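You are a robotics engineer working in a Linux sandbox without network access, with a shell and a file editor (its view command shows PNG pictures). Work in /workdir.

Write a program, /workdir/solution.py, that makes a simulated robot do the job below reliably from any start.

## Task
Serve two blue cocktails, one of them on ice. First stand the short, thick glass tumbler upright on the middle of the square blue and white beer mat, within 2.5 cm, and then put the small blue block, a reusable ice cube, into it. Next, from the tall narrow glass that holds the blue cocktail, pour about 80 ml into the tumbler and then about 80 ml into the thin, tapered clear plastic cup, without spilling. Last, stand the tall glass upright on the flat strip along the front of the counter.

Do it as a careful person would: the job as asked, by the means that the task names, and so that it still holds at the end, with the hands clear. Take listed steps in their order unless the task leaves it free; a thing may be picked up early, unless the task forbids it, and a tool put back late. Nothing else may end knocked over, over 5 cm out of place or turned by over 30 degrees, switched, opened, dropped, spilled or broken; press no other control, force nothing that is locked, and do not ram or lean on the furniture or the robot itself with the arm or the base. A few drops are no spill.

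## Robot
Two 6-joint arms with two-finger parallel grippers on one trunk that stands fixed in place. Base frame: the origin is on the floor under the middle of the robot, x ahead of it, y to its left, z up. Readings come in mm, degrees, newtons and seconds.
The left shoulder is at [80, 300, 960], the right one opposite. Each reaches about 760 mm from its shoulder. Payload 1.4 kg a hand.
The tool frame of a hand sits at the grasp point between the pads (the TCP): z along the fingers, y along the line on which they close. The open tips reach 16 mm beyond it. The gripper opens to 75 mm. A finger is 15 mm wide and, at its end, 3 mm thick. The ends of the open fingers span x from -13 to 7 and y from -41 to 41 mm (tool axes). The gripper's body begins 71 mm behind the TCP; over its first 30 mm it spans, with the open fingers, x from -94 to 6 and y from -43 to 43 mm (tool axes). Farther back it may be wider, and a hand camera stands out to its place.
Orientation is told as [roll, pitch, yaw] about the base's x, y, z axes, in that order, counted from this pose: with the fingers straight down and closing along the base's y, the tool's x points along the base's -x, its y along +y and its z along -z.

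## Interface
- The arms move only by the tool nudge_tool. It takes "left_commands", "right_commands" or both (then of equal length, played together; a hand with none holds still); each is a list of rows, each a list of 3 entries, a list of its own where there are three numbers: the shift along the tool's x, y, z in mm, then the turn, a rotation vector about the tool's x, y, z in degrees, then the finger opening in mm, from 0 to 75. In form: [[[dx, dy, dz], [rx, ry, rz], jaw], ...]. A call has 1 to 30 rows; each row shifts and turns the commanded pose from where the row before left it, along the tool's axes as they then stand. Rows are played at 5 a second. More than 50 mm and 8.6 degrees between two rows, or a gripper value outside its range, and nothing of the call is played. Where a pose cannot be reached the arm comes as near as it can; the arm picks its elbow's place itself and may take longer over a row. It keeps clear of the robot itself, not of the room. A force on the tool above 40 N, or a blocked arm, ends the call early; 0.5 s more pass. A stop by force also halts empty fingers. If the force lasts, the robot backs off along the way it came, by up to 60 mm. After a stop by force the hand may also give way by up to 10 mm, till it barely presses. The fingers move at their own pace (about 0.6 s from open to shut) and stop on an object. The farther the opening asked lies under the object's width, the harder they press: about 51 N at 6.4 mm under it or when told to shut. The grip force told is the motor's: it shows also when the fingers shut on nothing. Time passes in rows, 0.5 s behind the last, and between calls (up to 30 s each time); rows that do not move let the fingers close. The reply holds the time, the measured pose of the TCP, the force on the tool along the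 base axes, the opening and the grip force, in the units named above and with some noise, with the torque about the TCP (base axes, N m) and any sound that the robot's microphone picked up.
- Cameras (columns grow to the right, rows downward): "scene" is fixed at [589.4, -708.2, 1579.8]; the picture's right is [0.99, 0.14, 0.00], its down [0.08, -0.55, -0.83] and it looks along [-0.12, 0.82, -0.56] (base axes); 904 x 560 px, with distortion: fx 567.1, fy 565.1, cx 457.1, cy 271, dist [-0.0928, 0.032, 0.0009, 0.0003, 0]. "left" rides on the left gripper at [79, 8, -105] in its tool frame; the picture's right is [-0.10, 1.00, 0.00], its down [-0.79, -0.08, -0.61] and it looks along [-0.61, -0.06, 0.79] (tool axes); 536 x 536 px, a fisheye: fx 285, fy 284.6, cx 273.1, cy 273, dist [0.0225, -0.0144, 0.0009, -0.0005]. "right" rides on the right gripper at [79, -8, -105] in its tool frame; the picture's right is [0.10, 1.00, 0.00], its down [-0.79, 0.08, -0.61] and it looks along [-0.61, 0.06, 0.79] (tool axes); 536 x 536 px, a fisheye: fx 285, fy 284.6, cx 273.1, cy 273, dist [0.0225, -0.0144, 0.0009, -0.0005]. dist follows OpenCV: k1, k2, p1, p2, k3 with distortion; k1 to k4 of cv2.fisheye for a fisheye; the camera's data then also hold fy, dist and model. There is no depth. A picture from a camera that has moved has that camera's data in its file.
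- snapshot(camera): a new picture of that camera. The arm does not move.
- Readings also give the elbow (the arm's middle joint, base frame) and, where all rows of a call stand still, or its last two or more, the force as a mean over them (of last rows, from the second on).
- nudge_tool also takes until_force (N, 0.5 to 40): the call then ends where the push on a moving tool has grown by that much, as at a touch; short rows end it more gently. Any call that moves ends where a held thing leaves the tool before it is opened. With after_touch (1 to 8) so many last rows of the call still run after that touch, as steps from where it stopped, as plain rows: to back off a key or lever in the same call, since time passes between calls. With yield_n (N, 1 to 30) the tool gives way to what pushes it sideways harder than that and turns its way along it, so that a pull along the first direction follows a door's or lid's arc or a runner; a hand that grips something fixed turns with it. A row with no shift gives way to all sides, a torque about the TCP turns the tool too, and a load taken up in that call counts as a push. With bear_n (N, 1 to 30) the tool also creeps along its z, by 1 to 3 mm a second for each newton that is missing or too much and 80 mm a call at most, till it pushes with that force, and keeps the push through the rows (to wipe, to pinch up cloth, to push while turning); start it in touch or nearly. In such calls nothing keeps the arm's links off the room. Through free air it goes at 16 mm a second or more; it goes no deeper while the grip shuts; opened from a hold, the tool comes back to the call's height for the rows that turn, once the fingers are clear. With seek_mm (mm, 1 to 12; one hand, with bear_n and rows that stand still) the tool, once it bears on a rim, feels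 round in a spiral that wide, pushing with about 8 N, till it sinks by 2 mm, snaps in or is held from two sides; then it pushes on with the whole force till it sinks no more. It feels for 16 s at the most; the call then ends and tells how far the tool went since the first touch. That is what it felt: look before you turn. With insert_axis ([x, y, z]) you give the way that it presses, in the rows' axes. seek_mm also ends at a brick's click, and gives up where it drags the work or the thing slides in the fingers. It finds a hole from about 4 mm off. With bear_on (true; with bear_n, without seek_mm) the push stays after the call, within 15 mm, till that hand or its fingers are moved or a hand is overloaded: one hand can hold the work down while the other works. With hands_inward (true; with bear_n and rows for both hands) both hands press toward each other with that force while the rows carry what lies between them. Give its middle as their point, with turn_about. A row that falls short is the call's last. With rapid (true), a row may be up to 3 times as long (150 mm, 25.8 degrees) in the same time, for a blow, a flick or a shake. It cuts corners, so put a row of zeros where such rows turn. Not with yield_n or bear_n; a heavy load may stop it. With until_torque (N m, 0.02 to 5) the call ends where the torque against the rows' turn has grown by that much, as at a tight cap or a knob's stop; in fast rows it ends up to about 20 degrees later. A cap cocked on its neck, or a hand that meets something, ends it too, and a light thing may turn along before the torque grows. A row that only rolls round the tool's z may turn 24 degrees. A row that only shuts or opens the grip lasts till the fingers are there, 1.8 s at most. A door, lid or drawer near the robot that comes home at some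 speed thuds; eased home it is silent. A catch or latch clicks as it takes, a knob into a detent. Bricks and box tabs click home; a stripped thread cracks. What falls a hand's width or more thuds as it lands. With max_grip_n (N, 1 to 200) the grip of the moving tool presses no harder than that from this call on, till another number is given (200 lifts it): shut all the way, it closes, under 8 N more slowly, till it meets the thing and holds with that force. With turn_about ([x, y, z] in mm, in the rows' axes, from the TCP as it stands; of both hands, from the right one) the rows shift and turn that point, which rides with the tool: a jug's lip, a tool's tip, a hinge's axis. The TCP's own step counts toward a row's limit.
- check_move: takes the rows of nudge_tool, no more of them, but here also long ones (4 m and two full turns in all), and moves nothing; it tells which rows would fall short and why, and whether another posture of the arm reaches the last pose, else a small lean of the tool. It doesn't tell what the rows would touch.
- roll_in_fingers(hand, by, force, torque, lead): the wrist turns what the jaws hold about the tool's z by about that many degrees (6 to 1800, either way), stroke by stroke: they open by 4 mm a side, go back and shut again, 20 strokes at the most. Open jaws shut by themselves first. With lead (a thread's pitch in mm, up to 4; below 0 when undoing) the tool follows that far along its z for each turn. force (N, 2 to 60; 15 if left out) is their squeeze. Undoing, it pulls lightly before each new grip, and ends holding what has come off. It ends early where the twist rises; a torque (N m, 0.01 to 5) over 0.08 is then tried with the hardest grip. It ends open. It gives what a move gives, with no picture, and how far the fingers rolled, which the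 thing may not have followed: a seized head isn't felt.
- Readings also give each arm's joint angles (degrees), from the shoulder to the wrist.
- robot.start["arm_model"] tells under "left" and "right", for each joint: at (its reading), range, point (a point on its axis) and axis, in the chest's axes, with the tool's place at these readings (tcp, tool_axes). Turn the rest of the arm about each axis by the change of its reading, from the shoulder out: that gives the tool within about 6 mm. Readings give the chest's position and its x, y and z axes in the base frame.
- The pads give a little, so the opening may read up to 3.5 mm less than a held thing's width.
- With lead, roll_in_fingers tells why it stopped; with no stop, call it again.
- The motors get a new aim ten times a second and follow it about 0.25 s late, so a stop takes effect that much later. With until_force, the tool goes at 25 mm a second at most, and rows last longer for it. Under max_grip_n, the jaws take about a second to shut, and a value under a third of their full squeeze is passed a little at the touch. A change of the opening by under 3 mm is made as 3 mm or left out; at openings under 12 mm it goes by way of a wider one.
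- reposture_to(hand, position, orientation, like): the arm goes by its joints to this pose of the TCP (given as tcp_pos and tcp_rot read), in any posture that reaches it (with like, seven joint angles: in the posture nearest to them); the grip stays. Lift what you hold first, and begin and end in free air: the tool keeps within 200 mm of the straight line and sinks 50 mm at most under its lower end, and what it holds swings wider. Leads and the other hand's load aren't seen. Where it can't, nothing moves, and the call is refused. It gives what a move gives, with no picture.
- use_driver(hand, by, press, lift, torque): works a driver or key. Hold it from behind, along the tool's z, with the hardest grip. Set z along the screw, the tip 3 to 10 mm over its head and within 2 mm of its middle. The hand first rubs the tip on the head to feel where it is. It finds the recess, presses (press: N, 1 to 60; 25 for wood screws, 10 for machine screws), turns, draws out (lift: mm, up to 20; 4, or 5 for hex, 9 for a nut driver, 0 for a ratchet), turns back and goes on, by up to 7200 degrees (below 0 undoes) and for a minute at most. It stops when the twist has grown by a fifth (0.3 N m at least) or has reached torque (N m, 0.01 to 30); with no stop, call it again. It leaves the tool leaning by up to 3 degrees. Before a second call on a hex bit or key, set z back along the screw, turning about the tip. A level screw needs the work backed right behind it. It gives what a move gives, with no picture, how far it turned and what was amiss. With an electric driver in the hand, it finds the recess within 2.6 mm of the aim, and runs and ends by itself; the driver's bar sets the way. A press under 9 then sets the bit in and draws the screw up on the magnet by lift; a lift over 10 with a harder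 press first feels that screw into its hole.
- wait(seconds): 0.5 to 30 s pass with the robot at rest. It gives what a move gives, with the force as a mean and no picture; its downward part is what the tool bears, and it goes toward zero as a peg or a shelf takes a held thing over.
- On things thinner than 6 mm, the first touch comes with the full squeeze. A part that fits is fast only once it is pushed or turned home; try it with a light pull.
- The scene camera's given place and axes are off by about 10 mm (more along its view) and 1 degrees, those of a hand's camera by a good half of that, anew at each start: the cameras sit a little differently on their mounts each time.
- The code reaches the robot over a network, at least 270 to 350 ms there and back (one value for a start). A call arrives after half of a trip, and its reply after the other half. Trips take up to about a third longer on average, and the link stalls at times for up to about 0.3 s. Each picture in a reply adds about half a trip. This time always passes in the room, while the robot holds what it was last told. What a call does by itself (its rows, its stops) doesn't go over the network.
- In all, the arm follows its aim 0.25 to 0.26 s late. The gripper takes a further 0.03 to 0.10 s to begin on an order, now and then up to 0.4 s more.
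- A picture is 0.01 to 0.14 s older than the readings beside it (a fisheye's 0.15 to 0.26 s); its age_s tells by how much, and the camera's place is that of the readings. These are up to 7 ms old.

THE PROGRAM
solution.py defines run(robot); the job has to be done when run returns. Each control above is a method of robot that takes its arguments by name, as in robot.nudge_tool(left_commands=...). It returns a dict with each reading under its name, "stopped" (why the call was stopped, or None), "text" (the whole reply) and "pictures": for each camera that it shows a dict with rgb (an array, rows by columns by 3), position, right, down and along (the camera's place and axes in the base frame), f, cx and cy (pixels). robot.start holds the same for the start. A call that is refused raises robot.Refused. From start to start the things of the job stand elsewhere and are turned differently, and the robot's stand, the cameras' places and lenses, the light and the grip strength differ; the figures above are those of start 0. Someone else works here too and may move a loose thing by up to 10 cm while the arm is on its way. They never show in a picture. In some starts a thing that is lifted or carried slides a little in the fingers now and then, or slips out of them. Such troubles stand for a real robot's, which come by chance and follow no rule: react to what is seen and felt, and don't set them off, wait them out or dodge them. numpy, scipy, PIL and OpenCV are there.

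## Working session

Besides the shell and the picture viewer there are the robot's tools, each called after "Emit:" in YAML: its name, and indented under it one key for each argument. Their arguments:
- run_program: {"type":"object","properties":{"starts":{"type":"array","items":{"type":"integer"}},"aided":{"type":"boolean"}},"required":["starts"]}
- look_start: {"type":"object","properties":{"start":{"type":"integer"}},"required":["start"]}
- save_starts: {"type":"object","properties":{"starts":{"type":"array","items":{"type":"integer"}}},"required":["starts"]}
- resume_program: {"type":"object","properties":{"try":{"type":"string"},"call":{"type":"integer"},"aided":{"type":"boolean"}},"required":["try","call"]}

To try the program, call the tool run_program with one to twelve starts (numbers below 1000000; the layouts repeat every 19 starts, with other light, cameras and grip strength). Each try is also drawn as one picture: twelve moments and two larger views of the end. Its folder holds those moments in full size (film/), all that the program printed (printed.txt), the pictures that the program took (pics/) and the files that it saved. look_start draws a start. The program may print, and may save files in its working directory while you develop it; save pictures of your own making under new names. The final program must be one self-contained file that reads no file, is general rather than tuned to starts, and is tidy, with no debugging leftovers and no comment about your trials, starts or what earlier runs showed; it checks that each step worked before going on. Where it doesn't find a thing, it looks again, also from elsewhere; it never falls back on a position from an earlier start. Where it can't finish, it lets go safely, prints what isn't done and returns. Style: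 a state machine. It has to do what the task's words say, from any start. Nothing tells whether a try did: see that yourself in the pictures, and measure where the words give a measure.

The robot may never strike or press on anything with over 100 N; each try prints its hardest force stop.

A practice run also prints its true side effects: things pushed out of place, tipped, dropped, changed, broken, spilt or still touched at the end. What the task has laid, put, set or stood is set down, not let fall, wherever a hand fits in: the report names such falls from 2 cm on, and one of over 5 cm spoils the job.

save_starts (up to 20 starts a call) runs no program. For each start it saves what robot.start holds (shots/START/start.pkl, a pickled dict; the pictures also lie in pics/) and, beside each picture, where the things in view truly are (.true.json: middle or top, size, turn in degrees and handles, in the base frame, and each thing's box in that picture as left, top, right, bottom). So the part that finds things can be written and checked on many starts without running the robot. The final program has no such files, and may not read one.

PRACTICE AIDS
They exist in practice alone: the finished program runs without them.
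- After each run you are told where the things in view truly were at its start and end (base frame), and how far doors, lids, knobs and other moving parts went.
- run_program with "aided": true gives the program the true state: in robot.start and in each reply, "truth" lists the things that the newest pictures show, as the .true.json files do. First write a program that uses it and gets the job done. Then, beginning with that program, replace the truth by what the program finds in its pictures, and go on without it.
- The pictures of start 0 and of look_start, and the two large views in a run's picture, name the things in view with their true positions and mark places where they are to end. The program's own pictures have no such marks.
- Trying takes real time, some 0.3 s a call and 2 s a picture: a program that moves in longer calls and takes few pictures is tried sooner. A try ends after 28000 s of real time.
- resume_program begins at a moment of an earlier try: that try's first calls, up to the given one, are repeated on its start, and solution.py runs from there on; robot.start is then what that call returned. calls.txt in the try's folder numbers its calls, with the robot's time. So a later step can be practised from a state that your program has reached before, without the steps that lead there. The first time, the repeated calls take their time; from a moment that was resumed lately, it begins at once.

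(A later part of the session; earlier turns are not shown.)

```bash
cd /workdir && ls runs | tail -30 && grep -E "seat glass|GAUGE|TIP|level" runs/023_start70{12,23,27}/notes.txt | cut -c1-260
```

```text
018_start6006
018_start6008
018_start6009
018_start6011
018_start6013
018_start6014
018_start6015
018_start6017
018_start6018
018_start6020
018_start6022
019_start6006
019_start6008
019_start6014
019_start6015
020_start6011
021_start6011
022_start6020
023_start7011
023_start7012
023_start7014
023_start7015
023_start7017
023_start7019
023_start7020
023_start7023
023_start7024
023_start7026
023_start7027
023_start7028
runs/023_start7012/notes.txt:#81 t160   seat glass 0.92 shift [ 0.2  0.2 -3.9] slid 3.9 lean [ 0.1 -1.   0. ]
runs/023_start7012/notes.txt:#86 t174   seat glass 0.95 shift [-0.2  0.1  0.1] slid 3.8 lean [-0.  -0.9  0. ]
runs/023_start7012/notes.txt:#86 t174   level (193.927955592088, 0.7400511337327957) bounds (120, 320) expected None
runs/023_start7012/notes.txt:#88 t178   seat glass 0.94 shift [-0.   0.1  0.1] slid 3.7 lean [-0.1 -0.8  0. ]
runs/023_start7012/notes.txt:#88 t178   level (193.927955592088, 0.8332984192180635) bounds (120, 320) expected None
runs/023_start7012/notes.txt:#88 t178   GAUGE V 193.9 {'tumbler': 0.0, 'cup': 0.0} lag 1.90
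runs/023_start7012/notes.txt:#93 t190   seat glass 0.77 shift [ 0.4 -0.   0.2] slid 3.6 lean [-0.2 -0.7  0. ]
runs/023_start7012/notes.txt:#96 t204   TIP had 71.22 plan -68.0 23.193449261874406
runs/023_start7012/notes.txt:#97 t204   seat glass 0.95 shift [-0.5  0.1 -0.1] slid 3.6 lean [-0.3 -0.6  0. ]
runs/023_start7012/notes.txt:#97 t204   level (145.32344215079195, 0.6812540424871445) bounds (np.float64(111.66954365101566), np.float64(205.927955592088)) expected 146.66954365101566
runs/023_start7012/notes.txt:#97 t204   GAUGE V 145.3 {'tumbler': np.float64(48.60451344129606), 'cup': 0.0} lag 1.81
runs/023_start7012/notes.txt:#101 t212   seat glass 0.95 shift [-0.   0.1  0.1] slid 3.6 lean [-0.4 -0.5  0. ]
runs/023_start7012/notes.txt:#101 t212   level (145.32344215079195, 0.6806206745910645) bounds (np.float64(125.32344215079195), np.float64(165.32344215079195)) expected 145.32344215079195
runs/023_start7012/notes.txt:#101 t212   GAUGE V 145.3 {'tumbler': np.float64(48.60451344129606), 'cup': 0.0} lag 1.81
runs/023_start7012/notes.txt:#104 t220   seat glass 0.79 shift [ 0.7 -2.2  5.2] slid 2.4 lean [ 1.1  0.3 -0. ]
runs/023_start7012/notes.txt:#107 t234   TIP had 74.47 plan -68.0 23.189223272555264
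runs/023_start7012/notes.txt:#108 t234   seat glass 0.96 shift [-0.7  2.3 -4.9] slid 3.3 lean [-0.8 -0.7  0. ]
runs/023_start7012/notes.txt:#108 t234   level (103.5264994061714, 0.8407244978356362) bounds (np.float64(80.22616068125994), np.float64(157.32344215079195)) expected 115.22616068125994
runs/023_start7012/notes.txt:#110 t238   seat glass 0.95 shift [-0.1 -0.1 -0. ] slid 3.4 lean [-0.8 -0.7  0. ]
runs/023_start7012/notes.txt:#110 t238   level (102.90017794062271, 0.7719186870265008) bounds (np.float64(80.22616068125994), np.float64(157.32344215079195)) expected 115.22616068125994
runs/023_start7012/notes.txt:#110 t238   GAUGE V 103.2 {'tumbler': np.float64(90.71461691869095), 'cup': 0.0} lag 1.76
runs/023_start7012/notes.txt:#114 t250   seat glass 0.93 shift [ 0.2 -0.  -0. ] slid 3.4 lean [-0.7 -0.8  0. ]
runs/023_start7012/notes.txt:#114 t250   level (104.15302805611121, 0.69308604429245) bounds (np.float64(83.21333867339706), np.float64(123.21333867339706)) expected 103.21333867339706
runs/023_start7012/notes.txt:#114 t250   GAUGE V 104.2 {'tumbler': np.float64(90.71461691869095), 'cup': 0.0} lag 1.76
runs/023_start7012/notes.txt:#118 t259   seat glass 0.70 shift [ 0.   0.  -0.4] slid 3.8 lean [-0.7 -1.   0. ]
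runs/023_start7012/notes.txt:#121 t274   TIP had 81.81 plan 68.0 4.051228958862728
runs/023_start7012/notes.txt:#122 t274   seat glass 0.95 shift [-0.1 -0.   0.3] slid 3.5 lean [-0.6 -0.8  0. ]
runs/023_start7012/notes.txt:#122 t274   level (42.5201856043077, 0.8606429611682892) bounds (np.float64(14.694183529210257), np.float64(116.15302805611121)) expected 49.69418352921026
runs/023_start7012/notes.txt:#122 t274   GAUGE V 42.5 {'tumbler': np.float64(90.71461691869095), 'cup': np.float64(61.63284245180351)} lag 1.21
runs/023_start7012/notes.txt:#126 t284   seat glass 0.94 shift [-0.1 -0.   0.1] slid 3.4 lean [-0.6 -0.7  0. ]
runs/023_start7012/notes.txt:#126 t284   level (45.5531422190887, 0.7951132580637932) bounds (np.float64(22.5201856043077), np.float64(62.5201856043077)) expected 42.5201856043077
runs/023_start7012/notes.txt:#126 t284   GAUGE V 45.6 {'tumbler': np.float64(90.71461691869095), 'cup': np.float64(58.59988583702251)} lag 1.21
runs/023_start7012/notes.txt:#129 t292   seat glass 0.65 shift [-0.   0.  -0.4] slid 3.8 lean [-0.5 -0.9  0. ]
runs/023_start7012/notes.txt:#132 t306   TIP had 84.79 plan 68.0 4.083687338111592
runs/023_start7012/notes.txt:#133 t306   seat glass 0.94 shift [-0.  -0.   0.2] slid 3.5 lean [-0.5 -0.7  0. ]
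runs/023_start7012/notes.txt:#133 t306   level (26.230149674109718, 0.7129057925194502) bounds (np.float64(-11.04295263111975), np.float64(57.5531422190887)) expected 23.95704736888025
runs/023_start7012/notes.txt:#133 t306   GAUGE V 26.2 {'tumbler': np.float64(90.71461691869095), 'cup': np.float64(77.9228783820015)} lag 1.41
runs/023_start7012/notes.txt:#136 t312   seat glass 0.89 shift [ 0.2 -0.2  0.1] slid 3.4 lean [-0.5 -0.8  0. ]
runs/023_start7023/notes.txt:#80 t153   seat glass 0.95 shift [-1.8 -0.  -0.4] slid 1.8 lean [ 0.  -0.2  0. ]
runs/023_start7023/notes.txt:#85 t166   seat glass 0.98 shift [-0.3 -0.1  0.1] slid 2.1 lean [ 0.1 -0.2  0. ]
runs/023_start7023/notes.txt:#85 t166   level (209.07161172244113, 0.8283185236155988) bounds (120, 320) expected None
runs/023_start7023/notes.txt:#87 t170   seat glass 0.97 shift [-0.1 -0.  -0.2] slid 2.2 lean [ 0.  -0.2  0. ]
runs/023_start7023/notes.txt:#87 t170   level (207.75030918366195, 0.8546836433815956) bounds (120, 320) expected None
runs/023_start7023/notes.txt:#87 t170   GAUGE V 208.4 {'tumbler': 0.0, 'cup': 0.0} lag 1.90
runs/023_start7023/notes.txt:#91 t180   seat glass 0.87 shift [ 0.6 -0.   0.2] slid 1.5 lean [ 0.1 -0.1  0. ]
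runs/023_start7023/notes.txt:#94 t194   TIP had 70.31 plan -68.0 23.82507529743363
runs/023_start7023/notes.txt:#95 t194   seat glass 0.96 shift [-0.6  0.  -0.1] slid 2.2 lean [ 0.1 -0.1  0. ]
runs/023_start7023/notes.txt:#95 t194   level (154.30641732631054, 0.742436754307747) bounds (np.float64(120.02326592410012), np.float64(220.41096045305153)) expected 155.02326592410012
runs/023_start7023/notes.txt:#95 t194   GAUGE V 154.3 {'tumbler': np.float64(54.10454312674099), 'cup': 0.0} lag 1.85
runs/023_start7023/notes.txt:#99 t202   seat glass 0.95 shift [-0.1  0.   0. ] slid 2.3 lean [ 0.1 -0.   0. ]
runs/023_start7023/notes.txt:#99 t202   level (153.66341284099124, 0.723598650097847) bounds (np.float64(134.30641732631054), np.float64(174.30641732631054)) expected 154.30641732631054
runs/023_start7023/notes.txt:#99 t202   GAUGE V 153.7 {'tumbler': np.float64(54.74754761206029), 'cup': 0.0} lag 1.85
runs/023_start7023/notes.txt:#102 t209   seat glass 0.84 shift [ 0.6 -1.9  3.4] slid 4.0 lean [ 1.1  0.3 -0. ]
runs/023_start7023/notes.txt:#105 t222   TIP had 73.37 plan -68.0 23.82371122117475
runs/023_start7023/notes.txt:#106 t222   seat glass 0.97 shift [-0.5  1.7 -3.3] slid 2.2 lean [ 0.2 -0.5  0. ]
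runs/023_start7023/notes.txt:#106 t222   level (117.98914535239352, 0.8866864679265023) bounds (np.float64(91.05476730373401), np.float64(165.66341284099124)) expected 126.05476730373401
runs/023_start7023/notes.txt:#108 t226   seat glass 0.92 shift [-0.1 -0.1  0.1] slid 2.3 lean [ 0.2 -0.4  0. ]
runs/023_start7023/notes.txt:#108 t226   level (117.35804997751771, 0.852926422085166) bounds (np.float64(91.05476730373401), np.float64(165.66341284099124)) expected 126.05476730373401
runs/023_start7023/notes.txt:#108 t226   GAUGE V 117.7 {'tumbler': np.float64(90.73736278809591), 'cup': 0.0} lag 1.46
runs/023_start7023/notes.txt:#112 t238   seat glass 0.96 shift [-0.1 -0.1  0.1] slid 2.5 lean [ 0.3 -0.2  0. ]
runs/023_start7023/notes.txt:#112 t238   level (117.98914535239352, 0.8448864754289388) bounds (np.float64(97.67359766495562), np.float64(137.67359766495562)) expected 117.67359766495562
runs/023_start7023/notes.txt:#112 t238   GAUGE V 118.0 {'tumbler': np.float64(90.73736278809591), 'cup': 0.0} lag 1.46
runs/023_start7023/notes.txt:#116 t248   seat glass 0.82 shift [ 0.3  0.1 -0.2] slid 2.1 lean [ 0.3 -0.2  0. ]
runs/023_start7023/notes.txt:#119 t263   TIP had 79.51 plan 68.0 3.730695072023533
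runs/023_start7023/notes.txt:#120 t263   seat glass 0.98 shift [-0.4 -0.1  0.2] slid 2.5 lean [ 0.3 -0.1  0. ]
runs/023_start7023/notes.txt:#120 t263   level (70.61611198405687, 1.0346736563253403) bounds (np.float64(31.259789979635002), np.float64(129.9891453523935)) expected 66.259789979635
runs/023_start7023/notes.txt:#120 t263   GAUGE V 70.6 {'tumbler': np.float64(90.73736278809591), 'cup': np.float64(47.37303336833665)} lag 1.76
runs/023_start7023/notes.txt:#124 t272   seat glass 0.97 shift [-0.  -0.   0.1] slid 2.5 lean [ 0.4 -0.   0. ]
runs/023_start7023/notes.txt:#124 t272   level (70.61611198405687, 1.026308028202057) bounds (np.float64(50.61611198405687), np.float64(90.61611198405687)) expected 70.61611198405687
runs/023_start7023/notes.txt:#124 t272   GAUGE V 70.6 {'tumbler': np.float64(90.73736278809591), 'cup': np.float64(47.37303336833665)} lag 1.76
runs/023_start7023/notes.txt:#127 t280   seat glass 0.74 shift [ 0.1 -0.1 -0.4] slid 2.5 lean [ 0.4 -0.3  0. ]
runs/023_start7023/notes.txt:#130 t294   TIP had 82.96 plan 68.0 3.7182647692622366
runs/023_start7023/notes.txt:#131 t294   seat glass 0.97 shift [-0.2  0.2  0.1] slid 2.7 lean [ 0.3 -0.1  0. ]
runs/023_start7023/notes.txt:#131 t294   level (43.73275663307795, 0.7564595563220978) bounds (np.float64(5.773712802654124), np.float64(82.61611198405687)) expected 40.773712802654124
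runs/023_start7023/notes.txt:#131 t294   GAUGE V 43.7 {'tumbler': np.float64(90.73736278809591), 'cup': np.float64(74.25638871931557)} lag 2.00
runs/023_start7023/notes.txt:#134 t299   seat glass 0.97 shift [ 0.1  0.1 -0. ] slid 2.5 lean [ 0.3 -0.   0. ]
runs/023_start7027/notes.txt:#89 t183   seat glass 0.91 shift [-1.9  0.6 -2.9] slid 3.5 lean [-0.5 -0.   0. ]
runs/023_start7027/notes.txt:#94 t197   seat glass 0.91 shift [ 0.   0.1 -0.1] slid 3.6 lean [-0.6 -0.   0. ]
runs/023_start7027/notes.txt:#94 t197   level (191.9609736039558, 0.6431209470844269) bounds (120, 320) expected None
runs/023_start7027/notes.txt:#96 t201   seat glass 0.90 shift [ 0.1 -0.  -0.2] slid 3.7 lean [-0.5 -0.1  0. ]
runs/023_start7027/notes.txt:#96 t201   level (191.9609736039558, 0.7823151465272904) bounds (120, 320) expected None
runs/023_start7027/notes.txt:#96 t201   GAUGE V 192.0 {'tumbler': 0.0, 'cup': 0.0} lag 1.90
runs/023_start7027/notes.txt:#101 t213   seat glass 0.73 shift [ 0.4 -0.  -0.1] slid 3.6 lean [-0.5 -0.3  0. ]
runs/023_start7027/notes.txt:#104 t227   TIP had 71.55 plan -68.0 21.354437550958647
runs/023_start7027/notes.txt:#105 t227   seat glass 0.89 shift [-0.3 -0.1  0.1] slid 3.7 lean [-0.4 -0.1  0. ]
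runs/023_start7027/notes.txt:#105 t227   level (144.04351330675718, 0.6610661834478379) bounds (np.float64(108.59569276655108), np.float64(203.9609736039558)) expected 143.59569276655108
runs/023_start7027/notes.txt:#105 t227   GAUGE V 144.0 {'tumbler': np.float64(47.91746029719863), 'cup': 0.0} lag 1.93
runs/023_start7027/notes.txt:#109 t236   seat glass 0.90 shift [-0.1  0.1  0.1] slid 3.7 lean [-0.5 -0.1  0. ]
runs/023_start7027/notes.txt:#109 t236   level (144.04351330675718, 0.6692330911755562) bounds (np.float64(124.04351330675718), np.float64(164.04351330675718)) expected 144.04351330675718
runs/023_start7027/notes.txt:#109 t236   GAUGE V 144.0 {'tumbler': np.float64(47.91746029719863), 'cup': 0.0} lag 1.93
runs/023_start7027/notes.txt:#113 t245   seat glass 0.75 shift [ 2.4 -2.6  7.1] slid 4.6 lean [ 1.3  3.  -0. ]
runs/023_start7027/notes.txt:#116 t260   TIP had 74.53 plan -68.0 21.35420460384066
runs/023_start7027/notes.txt:#117 t260   seat glass 0.87 shift [-0.7  1.8 -5.8] slid 1.8 lean [ 0.1  1.7 -0. ]
runs/023_start7027/notes.txt:#117 t260   level (97.89706074285333, 0.9091990185785295) bounds (np.float64(80.72515190404724), np.float64(156.04351330675718)) expected 115.72515190404724
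runs/023_start7027/notes.txt:#119 t264   seat glass 0.89 shift [-0.1 -0.   0.2] slid 1.6 lean [ 0.1  1.7 -0. ]
runs/023_start7027/notes.txt:#119 t264   level (98.52172596671119, 0.7971027910476923) bounds (np.float64(80.72515190404724), np.float64(156.04351330675718)) expected 115.72515190404724
runs/023_start7027/notes.txt:#119 t264   GAUGE V 98.2 {'tumbler': np.float64(93.75158024917354), 'cup': 0.0} lag 1.58
runs/023_start7027/notes.txt:#123 t274   seat glass 0.87 shift [ 0.3 -0.   0.2] slid 1.4 lean [ 0.1  1.7 -0. ]
runs/023_start7027/notes.txt:#123 t274   level (97.89706074285333, 0.8753505160915852) bounds (np.float64(78.20939335478226), np.float64(118.20939335478226)) expected 98.20939335478226
runs/023_start7027/notes.txt:#123 t274   GAUGE V 97.9 {'tumbler': np.float64(93.75158024917354), 'cup': 0.0} lag 1.58
runs/023_start7027/notes.txt:#127 t285   seat glass 0.68 shift [ 0.2 -0.1  0.1] slid 1.3 lean [ 0.1  1.8 -0. ]
runs/023_start7027/notes.txt:#130 t300   TIP had 82.28 plan -68.0 6.90258567252847
runs/023_start7027/notes.txt:#131 t300   seat glass 0.80 shift [2.1 0.3 0.1] slid 2.6 lean [-0.   1.9  0. ]
runs/023_start7027/notes.txt:#131 t300   level (47.37536347881815, 0.8363536223769188) bounds (np.float64(9.57062866202044), np.float64(109.89706074285333)) expected 44.57062866202044
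runs/023_start7027/notes.txt:#131 t300   GAUGE V 47.4 {'tumbler': np.float64(93.75158024917354), 'cup': np.float64(50.521697264035176)} lag 1.80
runs/023_start7027/notes.txt:#135 t311   seat glass 0.82 shift [3.7 0.3 1.3] slid 6.1 lean [-0.3  6.5  0. ]
runs/023_start7027/notes.txt:#135 t311   level (47.98317865277784, 0.7902080591535569) bounds (np.float64(27.37536347881815), np.float64(67.37536347881814)) expected 47.37536347881815
runs/023_start7027/notes.txt:#135 t311   GAUGE V 48.0 {'tumbler': np.float64(93.75158024917354), 'cup': np.float64(49.91388209007549)} lag 1.80
runs/023_start7027/notes.txt:#140 t324   seat glass 0.51 shift [ 0.2 -0.1 -0.4] slid 6.3 lean [-0.3  6.4  0. ]
runs/023_start7027/notes.txt:#143 t340   TIP had 86.07 plan -68.0 6.920783285068403
runs/023_start7027/notes.txt:#144 t340   seat glass 0.67 shift [ 2.4  0.1 -0.4] slid 8.4 lean [-0.3  6.1  0. ]
runs/023_start7027/notes.txt:#144 t340   level (25.62965931016852, 0.5252317612409592) bounds (np.float64(-15.434042945138586), np.float64(59.98317865277784)) expected 19.565957054861414
runs/023_start7027/notes.txt:#144 t340   GAUGE V 25.6 {'tumbler': np.float64(93.75158024917354), 'cup': np.float64(72.2674014326848)} lag 2.36
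runs/023_start7027/notes.txt:#148 t352   seat glass 0.69 shift [ 3.   0.1 -6.8] slid 13.4 lean [-0.4  3.   0. ]
runs/023_start7027/notes.txt:#148 t352   level (26.830842905407778, 0.5717723024892807) bounds (np.float64(5.62965931016852), np.float64(45.62965931016852)) expected 25.62965931016852
runs/023_start7027/notes.txt:#148 t352   GAUGE V 26.8 {'tumbler': np.float64(93.75158024917354), 'cup': np.float64(71.06621783744555)} lag 2.36
runs/023_start7027/notes.txt:#151 t359   seat glass 0.68 shift [-0.  -0.1 -0.4] slid 13.6 lean [-0.4  2.7  0. ]
runs/023_start7027/notes.txt:#171 t402   seat glass 0.42 shift [-8.1 -1.4 -6.5] slid 10.5 lean [ 1.5 -2.8  0. ]
runs/023_start7027/notes.txt:#188 t438   seat glass 0.89 shift [-1.8 -0.2 -0.3] slid 1.9 lean [ 0. -0.  0.]
runs/023_start7027/notes.txt:#193 t452   seat glass 0.89 shift [ 0.2  0.1 -3.6] slid 4.2 lean [-0.1  0.9  0. ]
runs/023_start7027/notes.txt:#193 t452   level (23.229725842728822, 0.770761388540268) bounds (np.float64(6.830842905407778), np.float64(46.83084290540778)) expected 26.830842905407778
runs/023_start7027/notes.txt:#193 t452   GAUGE V 23.2 {'tumbler': np.float64(93.75158024917354), 'cup': np.float64(74.6673349001245)} lag 2.36
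runs/023_start7027/notes.txt:#196 t457   seat glass 0.89 shift [ 0.3  0.2 -0. ] slid 4.1 lean [-0.1  0.7  0. ]
```

```bash
cd /workdir && wc -l src/*.py && cat src/k_job.py
```

```text
   80 src/a_head.py
   88 src/b_view.py
  295 src/c_shapes.py
   54 src/d_fingers.py
   76 src/e_arm.py
  239 src/f_hand.py
  115 src/g_map.py
  225 src/h_plan.py
  147 src/i_level.py
  290 src/j_crew.py
  331 src/k_job.py
 1940 total


# ---------------------------------------------------------------- the job

class Job:
    """The state machine. Each state is a method that returns the next state, or None at the end."""

    SERVING = 80.0   # ml
    STEPS, SETBACKS = 80, 10   # after so many of either, the job is given up

    def __init__(self, robot):
        self.robot, self.crew = robot, Crew(robot)
        self.world, self.planner = self.crew.world, self.crew.planner
        self.strip = None                           # an x that lies well on the counter's front strip
        self.shifts = 0                             # how often a thing was moved to make room
        self.iced = self.glass_stood = False
        self.served = {"tumbler": 0.0, "cup": 0.0}  # ml
        self.volume = None                          # ml in the tall glass
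        self.pour = None                            # the way to pour into the vessel that is next
        self.lag = 1.9                              # tilt that a pour needs beyond the reckoned one
        self.tipped = None                          # the steepest tilt of a pour that is not yet gauged

    def run(self):
        state, steps, setbacks = self.prepare, 0, 0
        while state and setbacks < self.SETBACKS + 3:
            steps += 1
            try:
                state = state() if steps < self.STEPS and setbacks < self.SETBACKS else self.give_up()
            except (Setback, self.robot.Refused) as setback:
                print(f"Setback: {setback}")
                state, setbacks = self.recover, setbacks + 1
        for name, served in self.served.items():
            print(f"Poured into the {name}: {served:.0f} ml")
        for step in self.undone():
            print(f"Not done: {step}")

    # -- what is left to do

    def off_mat(self):
        """Whether the tumbler has to be stood on the mat; with the ice in it, only if it is near the limit."""
        places = self.world.places
        return (not {"tumbler", "mat"} <= places.keys()
                or flat_distance(places["tumbler"], places["mat"]) > (22 if self.iced else 17))

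    def thirsty(self):
        return [name for name, served in self.served.items() if served < self.SERVING - 7]

    def undone(self):
        return (["standing the tumbler on the mat"] * self.off_mat()
                + ["putting the ice cube into the tumbler"] * (not self.iced)
                + [f"pouring into the {name}" for name in self.thirsty()]
                + ["standing the tall glass on the strip"] * (not self.glass_stood))

    def choose(self):
        """The first step that isn't done."""
        load = self.crew.hand.load
        if self.world.confirmed != SHAPES.keys():
            return self.survey
        if load and load.name == "glass":
            if self.tipped is not None:
                return self.gauge_glass
            return self.aim_pour if self.iced and self.thirsty() else self.stand_glass
        if load:
            return self.place_tumbler if load.name == "tumbler" else self.lower_cube
        if not self.iced and "cube" not in self.world.places:
            return self.check_ice
        if self.off_mat():
            return self.take_tumbler
        if not self.iced:
            return self.take_cube
        return self.take_glass if self.thirsty() or not self.glass_stood else self.finish

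    # -- states

    def prepare(self):
        for hand in self.crew.hands:
            position, axes = hand.aim
            hand.move([(at_height(position, max(position[2], 1000)), axes), self.crew.rest(hand)])
            hand.calibrate()
        return self.survey

    def survey(self):
        scene = self.crew.glance()
        for name in ("glass", "tumbler", "mat", "cube", "cup"):
            if name not in self.world.confirmed:
                self.crew.search(name, scene)
        if self.strip is None:
            self.strip = np.mean([self.world.places[name][0] for name in ("glass", "tumbler", "mat", "cube")])
        return self.choose()

    def take(self, name, onward):
        """Picks a thing up or, where that can't be done, makes room for it."""
        self.crew.glance()
        if self.planner.grasp(self.crew.hands, name, onward):
            self.crew.pick(name, onward)
        else:
            self.make_room(name, onward)

    def make_room(self, name, onward):
        """Moves the tall glass away if that helps, or else the thing itself, if need be after its neighbours."""
        hands, planner, places = self.crew.hands, self.planner, self.world.places
        self.shifts += 1
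        if self.shifts > 4:
            raise Setback(f"no room can be made for the {name}")
        if name != "glass":
            glass = places.pop("glass")
            helps = planner.grasp(hands, name, onward)
            places["glass"] = glass
            if helps:
                return self.move_away("glass", name)
        for other in sorted(places.keys() - {name, "mat", "cup"}, key=lambda k: flat_distance(places[k], places[name])):
            if planner.grasp(hands, name, lambda hand, load: planner.placing(hand, load, self.handy_spots(name))[1]):
                break
            self.move_away(other, name)
        self.crew.carry(name, self.handy_spots(name))

    def handy_spots(self, name):
        """Free places that both hands reach."""
        return self.planner.free_spots(name, [self.strip - 40, self.strip], np.arange(-150, 151, 30))

    def move_away(self, name, other):
        places = self.world.places
        spots = self.planner.free_spots(name, [self.strip], np.arange(-480, 121 if name == "glass" else 361, 30))
        self.crew.carry(name, [spot for spot in spots
                               if min(flat_distance(spot, places[k]) for k in (other, "mat")) > 200])

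    def take_tumbler(self):
        self.take("tumbler", lambda hand, load: self.planner.placing(hand, load, [self.world.top("mat")])[1])
        return self.choose()

    def place_tumbler(self):
        crew, hand = self.crew, self.crew.hand
        crew.close_in("mat", lambda: raised(self.planner.placing(hand, hand.load, [self.world.top("mat")])[0], LIFT))
        crew.stand_at([self.world.top("mat")])
        crew.inspect("tumbler", hand.aim)
        return self.choose()

    def cube_placing(self, hand, load):
        return self.planner.placing(hand, load, [self.world.top("tumbler") - 45 * UP], ["tumbler"])

    def take_cube(self):
        self.take("cube", lambda hand, load: self.cube_placing(hand, load)[1])
        return self.choose()

    def lower_cube(self):
        crew, hand = self.crew, self.crew.hand
        crew.find_seat(crew.close_in("tumbler", lambda: raised(self.cube_placing(hand, hand.load)[0], 65)))
        (_, axes), comfort = self.cube_placing(hand, hand.load)
        if comfort < -1.5:
            crew.stand_at(self.planner.free_spots("cube", [self.strip - 40, self.strip], np.arange(-240, 241, 30)))
            return self.choose()
        hover = self.world.top("tumbler") + 12 * UP - axes @ hand.load.foot, axes
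        crew.go(raised(hover, 6))
        hand.move([hover], speed=40.0)
        hand.settle(1.5, 1.2)
        opening = hand.load.width + 7
        depth = self.room_for_fingers(hover, opening)
        try:
            for share, tries in ((0.5, 1), (1.0, 0)):
                hand.move([raised(hover, -share * depth)], speed=35.0)
                crew.check_hold()
                if hand.error()[0][2] < -12:
                    raise Setback("the cube caught on the rim")
                hand.settle(2.0, 2.0, tries)
            hand.grip(opening)
            crew.unload()
        finally:
            hand.move([raised(hover, 6)], speed=60.0, weight=0.0, trim=np.zeros(6))
        hand.grip(OPENINGS["cube"])
        return self.check_ice

    def check_ice(self):
        """Looks whether the tumbler's inside is blue; if not, the cube has to be found again."""
        crew, pose = self.crew, self.crew.hand.aim
        for higher in (0, 50, 100):
            view = crew.inspect("tumbler", raised(pose, higher))
            inside = np.stack(combinations((-9, 0, 9), (-9, 0, 9), (28, 38, 48)), 1)
            pixels = view.project(self.world.places["tumbler"][None, :3] + inside)
            if np.mean(view.sees(pixels) & (sample(view.channels["blue"], pixels) > 0.15)) > 0.6:
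                self.iced = True
                self.world.confirmed.add("cube")
                break
        else:
            self.world.forget("cube")
        return self.choose()

    def room_for_fingers(self, pose, opening):
        """How far the tool can sink from a pose before the fingers meet the tumbler's rim or the cube its floor."""
        layers = FINGER.reshape(-1, 6, 3)
        points = np.linspace(layers[:-1], layers[1:], 12).reshape(-1, 3)
        points = posed(both_fingers(points, opening), *pose) - self.world.top("tumbler")
        to_floor = (pose[0] + pose[1] @ self.crew.hand.load.foot)[2] - COUNTER - 18
        return min(points[np.hypot(points[:, 0], points[:, 1]) > 35.5, 2].min(), to_floor)

    def take_glass(self):
        def onward(hand, load):
            comforts = [self.planner.pour(hand, load, name)[1] for name in self.thirsty()] + [10]
            return min(comforts[0], max(min(comforts), 1))

        self.take("glass", onward)
        self.glass_stood = False
        return self.choose()

    def aim_pour(self):
        """Plans the next pour and makes sure that its vessel stands where the plan has it."""
        hand, target = self.crew.hand, self.thirsty()[0]
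        self.pour, comfort = self.planner.pour(hand, hand.load, target)
        if comfort <= 0:
            return self.stand_glass
        self.crew.inspect(target, self.beside_vessel())
        return self.gauge_glass if self.pour.holds(self.world) else self.aim_pour

    def beside_vessel(self):
        positions, axes = self.pour.poses(self.world, self.crew.hand.load, np.zeros(1))
        return positions[0], axes[0]

    def gauge_glass(self):
        """Before and after each pour: how the glass sits in the fingers and how much has left it."""
        hand, target, poured = self.crew.hand, self.pour.target, self.tipped is not None
        seat, volume = hand.load.axes, self.read_level()
        if volume is None and not poured:
            return self.stand_glass
        if volume is None:
            volume = self.likely_volume()[1]
        if poured or self.served[target]:
            self.served[target] += self.volume - volume
        if poured:
            change = np.clip(self.tipped - brimming_tilt(volume), -3, 7) - self.lag
            trust = np.interp(np.linalg.norm(turn_vector(seat.T @ hand.load.axes)), [0.8, 2.2], [0.6, 0])
            self.lag += trust * (change if self.volume - volume > 6 else max(change, 0))
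        self.volume, self.tipped, self.crew.weights["glass"] = volume, None, glass_weight(volume)
        if poured or target not in self.thirsty() or not self.pour.holds(self.world):
            return self.choose()
        if hand.holds_badly() or (hand.load.slid() > 6 and not floor_shows(hand)):
            return self.stand_glass
        return self.tip_glass

    def read_level(self):
        """The ml in the glass, or None. A reading counts if it is as expected or agrees with one from elsewhere."""
        crew, hand, readings = self.crew, self.crew.hand, []
        for higher in (0, 35, 70, 105):
            crew.go(self.planner.above(hand, self.beside_vessel(), higher))
            view = crew.observe()[0]
            if not crew.find_seat(view):
                continue
            bounds, expected = self.likely_volume()
            volume, score = CloseUp(hand.in_tool_axes(view)).volume(hand.load, UP @ hand.pose()[1], bounds, expected)
            if score < 0.42:
                continue
            alike = [reading for reading in readings if abs(reading - volume) < 6]
            if alike or expected is not None and abs(volume - expected) < 8:
                return np.mean([volume, *alike])
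            readings.append(volume)
        return None

    def likely_volume(self):
        """The bounds of what the glass can hold now, and what it most likely holds."""
        if self.volume is None:
            return (120, 320), None
        if self.tipped is None:
            return (self.volume - 20, self.volume + 20), self.volume
        left = min(self.volume, capacity(max(self.tipped - self.lag, 1)))
        return (left - 35, self.volume + 12), left

    def tip_glass(self):
        """Tips the glass briskly to the brink, checks its seat there, then tips it slowly on and back.

        The first pour into a vessel stays well short of a serving.
        """
        crew, hand, served = self.crew, self.crew.hand, self.served[self.pour.target]
        portion = self.SERVING - served - (28 if served < 25 else 0)
        tilt = min(brimming_tilt(self.volume - portion) + self.lag, 87)

        def sweep(end, rate, **options):
            start = hand.load.tilt(hand.aim[1])
            tilts = np.linspace(start, end, 2 + int(abs(end - start) / 4))[1:]
            hand.move(list(zip(*self.pour.poses(self.world, hand.load, tilts))), 110.0, rate, **options)
            crew.check_hold()

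        crew.go(self.beside_vessel())
        trim = hand.trim
        try:
            sweep(brimming_tilt(self.volume) + self.lag - 6, 22.0)
            hand.settle(3.0, 1.0, tries=2)
            crew.find_seat(hand.look(), 0.62)
            if not hand.holds_badly():
                sweep(tilt, 4.0, weight=glass_weight(self.volume - portion))
                hand.reading = self.robot.wait(seconds=2.0)
        finally:
            self.tipped = hand.load.tilt(hand.pose()[1])
            sweep(0, 25.0, trim=trim)
        return self.gauge_glass

    def stand_glass(self):
        crew = self.crew
        crew.glance()
        ys = np.arange(-480, 241, 30) if not self.thirsty() else np.arange(-90, 91, 30)
        crew.stand_at(self.planner.free_spots("glass", [self.strip - 20, self.strip, self.strip + 20], ys))
        crew.inspect("glass", crew.hand.aim)
        self.glass_stood = not self.thirsty()
        return self.choose()

    def finish(self):
        self.crew.park()
        self.crew.glance()
        return self.choose() if self.off_mat() else None

    def recover(self):
        """After a setback: if the load is gone, lifts the hand clear and looks for it."""
        crew, hand = self.crew, self.crew.hand
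        hand.reading = self.robot.wait(seconds=0.5)
        if hand.lost_load():
            name = hand.load.name
            if name != "cube":   # the cube is first sought in the tumbler
                self.world.forget(name)
            crew.unload()
            hand.move([self.planner.above(hand, hand.aim, 40)], speed=60.0, weight=0.0, trim=np.zeros(6))
            hand.grip(OPENINGS[name])
        return self.choose()

    def give_up(self):
        crew, load = self.crew, self.crew.hand.load
        self.world.confirmed = set(SHAPES)
        if load and not crew.hand.lost_load():
            crew.stand_at([crew.origin], -np.inf)
        crew.unload()
        crew.park()


def run(robot):
    Job(robot).run()
```

```bash
cd /workdir && python3 dev/ends.py runs/023_* && cat src/i_level.py && sed -n 1,140p src/j_crew.py
```

```text
# ---------------------------------------------------------------- the tall glass in the fingers

GLASS_FLOOR = 13.3                                        # the thickness of its bottom
LEVELS = np.arange(GLASS_FLOOR, GLASS.height, 0.25)
BORES = np.linspace(27.45, 30.0, len(LEVELS))             # its inner radius at each level
VOLUMES = np.cumsum(np.pi * BORES ** 2) * 0.25 / 1000     # ml up to each level
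BORE = 29.0


def capacity(tilts):
    """The most ml that the tall glass holds at some tilts."""
    dry = np.clip((BORES[-1] - (GLASS.height - LEVELS) / np.tan(np.radians(tilts))[..., None]) / BORES, -1, 1)
    return (np.arccos(dry) - dry * np.sqrt(1 - dry ** 2)) @ BORES ** 2 * 0.25 / 1000


def glass_weight(volume):
    return 3.2 + 0.0098 * volume


def brimming_tilt(volume):
    """The tilt at which the tall glass just holds a volume."""
    tilts = np.linspace(89, 10, 159)
    return float(np.interp(volume, capacity(tilts), tilts))


def wall(angles, heights):
    """Points on the outside of the tall glass, which widens a little towards its rim."""
    angles, heights = np.broadcast_arrays(np.asarray(angles, float), np.asarray(heights, float))
    radii = np.interp(heights, [0, GLASS.height], [29.2, GLASS.radius])
    return radii[..., None] * heading(angles) + heights[..., None] * UP


def disc_edges(eye, height, index, normal=UP):
    """Where the near and the far edge of a disc in the tall glass show on its wall, through matter of some index."""
    span, radius = np.radians(np.linspace(-55, 55, 28)), GLASS.ring
    away, level = np.hypot(eye[..., :1], eye[..., 1:2]), eye[..., 2:]
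    distances = np.sqrt(away ** 2 + radius ** 2 - 2 * away * radius * np.cos(span))
    bend = np.arcsin(away * np.sin(span) / distances / index)
    angles = bearing(eye)[..., None] + np.degrees(span)
    near, far = (height - BORE * heading(a) @ normal / normal[2] for a in (angles, angles + 180 - 2 * np.degrees(bend)))
    return wall(angles, near), wall(angles, level + (far - level) / (1 + 2 * BORE * np.cos(bend) / index / distances))


def glass_curves(eye):
    """The edges of the tall glass's floor and foot, its rim and its sides, as seen from many places."""
    facing, half = bearing(eye)[:, None], np.degrees(np.arccos(GLASS.ring / np.hypot(eye[:, :1], eye[:, 1:2])))
    return np.stack([*disc_edges(eye, GLASS_FLOOR, 1.35), *disc_edges(eye, 0.0, 1.5),
                     GLASS.ring * heading(facing + np.linspace(50, 300, 28)) + (GLASS.height - 0.5) * UP,
                     *(wall(facing + side * half, np.linspace(3, 140, 28)) for side in (-1, 1))], 1)


def floor_shows(hand):
    """Whether the floor of the tall glass in a hand, from which levels are measured, lies well inside its pictures."""
    load, view = hand.load, hand.blank
    edge = load.foot + load.axes @ wall(bearing((hand.mount[0] - load.foot) @ load.axes), GLASS_FLOOR)
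    return bool(view.sees(view.middle + 1.15 * (hand.pixels(edge) - view.middle)))


class CloseUp:
    """A view, posed in tool axes, of the tall glass in or between the fingers."""

    def __init__(self, view):
        self.view = view
        logs = np.log(cv2.GaussianBlur(view.rgb, (0, 0), 0.7) + 12)
        self.tint = cv2.GaussianBlur(logs @ np.float32([-1, 0.5, 0.5]), (0, 0), 0.8)
        right, down = (cv2.Sobel(logs, -1, *order, scale=1 / 8) for order in ((1, 0), (0, 1)))
        xx, xy, yy = (cv2.GaussianBlur(part.mean(2), (0, 0), 1.2) for part in (right ** 2, right * down, down ** 2))
        self.grain = np.array([xx - yy, 2 * xy]) / (xx + yy + 0.03 ** 2)

    def follow(self, curves, foot, axes):
        """For curves on the glass: how well an edge runs along each, and how much bluer it is below than above."""
        pixels = self.view.project(posed(curves, foot, axes).astype(np.float32))
        normals = across(np.gradient(pixels, axis=-2))
        x, y = np.moveaxis(normals, -1, 0)
        edges = sample(self.grain[0], pixels) * (x * x - y * y) + sample(self.grain[1], pixels) * 2 * x * y
        steps = sample(self.tint, pixels + 2.5 * normals) - sample(self.tint, pixels - 2.5 * normals)
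        return edges.mean(-1), np.clip(steps / 0.15, -1, 1).mean(-1)

    def locate(self, load, play):
        """The load as the picture shows it, and how well. `play` is how far it may be off: see `ways`."""
        closing, upright = np.eye(3)[1], load.axes[:, 2]
        ways = np.array([upright, np.cross(closing, upright), closing])   # three shifts; turns about the last two
        mean, spread = np.zeros(5), np.diag(play ** 2)
        for count in (3000, 1500, 800, 500, 500, 500, 500):
            guesses = RANDOM.multivariate_normal(mean, spread, count)
            turns = Rotation.from_rotvec(guesses[:, 3:] @ ways[1:], degrees=True).as_matrix()
            feet, axes = turns @ load.foot + guesses[:, :3] @ ways, turns @ load.axes
            eyes = np.einsum("ni,nij->nj", self.view.position - feet, axes)
            edges, steps = self.follow(glass_curves(eyes), feet[:, None], axes[:, None])
            scores = edges @ [0.12, 0.1, 0.13, 0.1, 0.25, 0.15, 0.15] - 0.3 * steps[:, 0]
            best = np.argsort(0.01 * np.sum((guesses / play) ** 2, 1) - scores)[:40]
            mean, spread = guesses[best].mean(0), 1.5 * np.cov(guesses[best].T) + np.diag((play / 60) ** 2)
        k = best[0]
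        return load._replace(foot=feet[k], axes=axes[k]), float(scores[k])

    def volume(self, load, up, bounds, expected):
        """The ml in the glass, from the edges of the cocktail's surface, and how well these show."""
        eye, up, scores = (self.view.position - load.foot) @ load.axes, up @ load.axes, []
        possible = (VOLUMES > max(bounds[0], 17)) & (VOLUMES < max(bounds[1], 25))
        levels, volumes = LEVELS[possible], VOLUMES[possible]
        for tilts in zip(*combinations(*[(-2.4, -1.2, 0, 1.2, 2.4)] * 2)):
            curves = np.stack(disc_edges(eye, levels[:, None], 1.35, turn([*tilts, 0]) @ up), 1)
            edges, steps = self.follow(curves, load.foot, load.axes)
            scores.append(edges @ [0.6, 0.4] + steps @ [0.4, 0.1] - 0.008 * np.sum(np.square(tilts)))
        scores = np.max(scores, 0)
        surprise = 0 if expected is None else np.minimum(((volumes - expected) / 40) ** 2, 1)
        k = np.argmax(scores + 0.004 * levels - 0.2 * surprise)   # edges behind the glass show low down only
        return float(volumes[k]), float(scores[k])


# ---------------------------------------------------------------- how a load sits in the fingers
# Each of these takes a view that is posed in tool axes, and returns the load as it shows there and how well it does.

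def seat_of_glass(view, load):
    close_up = CloseUp(view)
    best, best_score = close_up.locate(load, np.array([0.7, 0.5, 0.3, 0.25, 0.5]))
    for slide in (0, 22, 44):
        guess = load._replace(foot=load.foot - slide * load.axes[:, 2])
        found, score = close_up.locate(guess, np.array([9, 4, 1.5, 1.5, 6]))
        if score > best_score + 0.04:   # edges behind the glass can mimic a small slide
            best, best_score = found, score
        if best_score > 0.7:
            break
    return best, best_score


def seat_of_tumbler(view, load):
    view = copy.copy(view)
    view.position, view.axes = (view.position - load.foot) @ load.axes, load.axes.T @ view.axes
    places = TUMBLER_FLOOR.candidates(view, around(np.zeros(2), 16), np.arange(-24, 7, 3.0), 3) + [np.zeros(4)]
    best = max((fit(view, TUMBLER_FLOOR, place) for place in places), key=lambda sighting: sighting.score)
    return load._replace(foot=load.foot + load.axes @ best.place[:3]), best.score


def seat_of_cube(view, load):
    def pose_for(x):
        swing = turn([0, x[2], 0])
        return swing @ load.foot + [x[0], x[3], x[1]], swing @ load.axes

    x, _, score = fit_outline(view, CUBE, pose_for, np.zeros(4), np.array([8, 8, 8, 1.0]), (24, 16, 10, 4, 2, 1.5))
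    foot, axes = pose_for(x)
    return load._replace(foot=foot, axes=axes), score


SEATS = {"glass": seat_of_glass, "tumbler": seat_of_tumbler, "cube": seat_of_cube}


# ---------------------------------------------------------------- looking, taking and setting down

class Crew:
    """The two hands and the scene camera, with what they do for more than one step of the job."""

    HELD_WIDTHS = {"tumbler": (SHUT, 14.0), "cube": (39.0, 50.0), "glass": (55.0, 67.0)}
    FAINT, CLEAR = 0.55, 0.72   # how well a thing must show where it is expected, and elsewhere

    def __init__(self, robot):
        self.hands = [Hand(robot, "left", 1), Hand(robot, "right", -1)]
        self.scene = SceneCamera(robot)
        self.world = Map([self.scene, *self.hands])
        self.planner = Planner(self.world)
        self.hand = self.hands[1]   # the one at work; the other is parked
        self.weights = {name: shape.weight for name, shape in SHAPES.items()}
        self.origin = None          # where its load stood

    # -- going about

    @staticmethod
    def rest(hand):
        return np.array([311.0, 367.0 * hand.side, 1075.0]), attitude(15 * hand.side, 25)

    def go(self, pose):
        hand = self.hand
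        if np.linalg.norm(pose[0] - hand.aim[0]) + 100 * np.linalg.norm(pose[1] - hand.aim[1]) < 0.5:
            return
        if hand.load:
            hand.move(self.planner.route(hand, pose), 110.0, 25.0, weight=self.weights[hand.load.name])
            self.check_hold()
        else:
            hand.move(self.planner.route(hand, pose), 170.0, 35.0, weight=0.0, trim=np.zeros(6))

    def park(self):
        self.go(self.rest(self.hand))

    def use(self, hand):
        if hand is not self.hand:
            self.park()
            self.hand = hand

    # -- looking

    def sightings(self, view, name, region, expected=None):
        """Where a thing may show in a region of a view, the likeliest first, but not where another one stands."""
        places, shape, clean = self.world.places, SHAPES[name], copy.copy(view)
        others = places.keys() - {name, "mat"}
        clean.usable = view.usable.copy()
        for other in others - {"cube"}:
            ring = view.project(places[other][:3] + SHAPES[other].outline(None)[0])
            cv2.polylines(clean.usable, [np.rint(ring).astype(np.int32)], True, 0, 5)
            if name == "mat":
                clean.hide(view.project(places[other][:3] + 0.9 * SHAPES[other].hull()), 0)

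        def has_room(place):
            return all(flat_distance(place, places[k]) > shape.radius + SHAPES[k].radius - 22 for k in others)

        lifts, leeway = (shape.lifts, 30) if view.fisheye else ((0,), 55 if shape.height < 50 else 35)
        return [sighting for sighting in find(clean, shape, region, lifts, leeway, expected)
                if name == "mat" or has_room(sighting.place)]

    def accept(self, view, name, sightings, least):
        """Enters the first sighting on the map that shows well enough and can be true. Returns whether one did."""
        return any(sighting.score >= least and self.world.absorb(view, name, sighting) for sighting in sightings)

    def spot(self, view, name, region, least, expected=None):
        return self.accept(view, name, self.sightings(view, name, region, expected), least)

    def update(self, view, name):
        """Seeks a thing where the map has it, then farther off. Returns whether it was found."""
        place = self.world.places[name].copy()
        return (self.spot(view, name, around(place, min(25 + 2 * self.world.doubt(name), 70)), self.FAINT, place)
                or self.spot(view, name, around(place, 130), self.CLEAR))

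    def glance(self):
        """Brings the map up to date from the scene camera. The cup is too faint for that."""
        view = self.scene.look()
        for name in SHAPES:
            if name != "cup" and name in self.world.places:
                self.update(view, name)
            elif name != "cup" and name not in self.world.confirmed:
                self.spot(view, name, WORK_AREA, 0.6)
        return view

    def observe(self, wanted=None):
        """Takes a picture with the hand at work and notes all that shows well. Returns it and the names found."""
        hand, world, found = self.hand, self.world, set()
        world.loosen(hand, 0.12)
        view = hand.look()
        position, axes = hand.pose()
        for name in [name for name in SHAPES if name in world.places]:
            shape = SHAPES[name]
            share, distance, slope = self.planner.sights(hand, position[None], axes[None], name, world.places[name])
            shows = share > 0.6 and distance < shape.farthest_view - 10 and slope > shape.lowest_view
            if (shows or name == wanted) and self.update(view, name):
                found.add(name)
        world.confirmed |= found
        return view, found

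    def inspect(self, name, near):
        """Looks at a thing from about a pose and, if it doesn't show, again from elsewhere. Returns the view."""
        for higher in (0, 70, 140):
            pose, cost = self.planner.vantage(self.hand, name, self.world.places[name], raised(near, higher))
            if cost < np.inf:
                self.go(pose)
                view, found = self.observe(name)
                if name in found:
                    return view
            self.glance()
        self.world.forget(name)
        raise Setback(f"the {name} can't be seen where it stood")

    def close_in(self, name, near):
        """Looks at a thing from about the pose that near() gives for it, till it is found where it was."""
        for _ in range(4):
            before = self.world.top(name)
            view = self.inspect(name, near())
            if flat_distance(before, self.world.top(name)) < 25:
                return view
        raise Setback(f"the {name} doesn't stay put")

    def search(self, name, scene):
        """Looks for a thing from above: where the map has it, where the scene camera suggests, then all over."""
        shape, world, looked = SHAPES[name], self.world, []
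        level = COUNTER + shape.foot
        guesses = [world.places[name].copy()] if name in world.places else []
        guesses += shape.candidates(scene, WORK_AREA, np.array([level]), 3)
        guesses += list(np.stack(combinations((690, 480), (-200, 0, 200, -400, 400), [level], [0]), 1))
        for guess in guesses:
            if all(flat_distance(guess, done) > 70 for done in looked):
                looked.append(guess)
                if self.look_for(name, guess):
                    world.confirmed.add(name)
                    return
        raise Setback(f"the {name} can't be found")

    def look_for(self, name, guess):
        """Looks towards a place, and again from elsewhere while a thing shows faintly. Returns whether it is found."""
```

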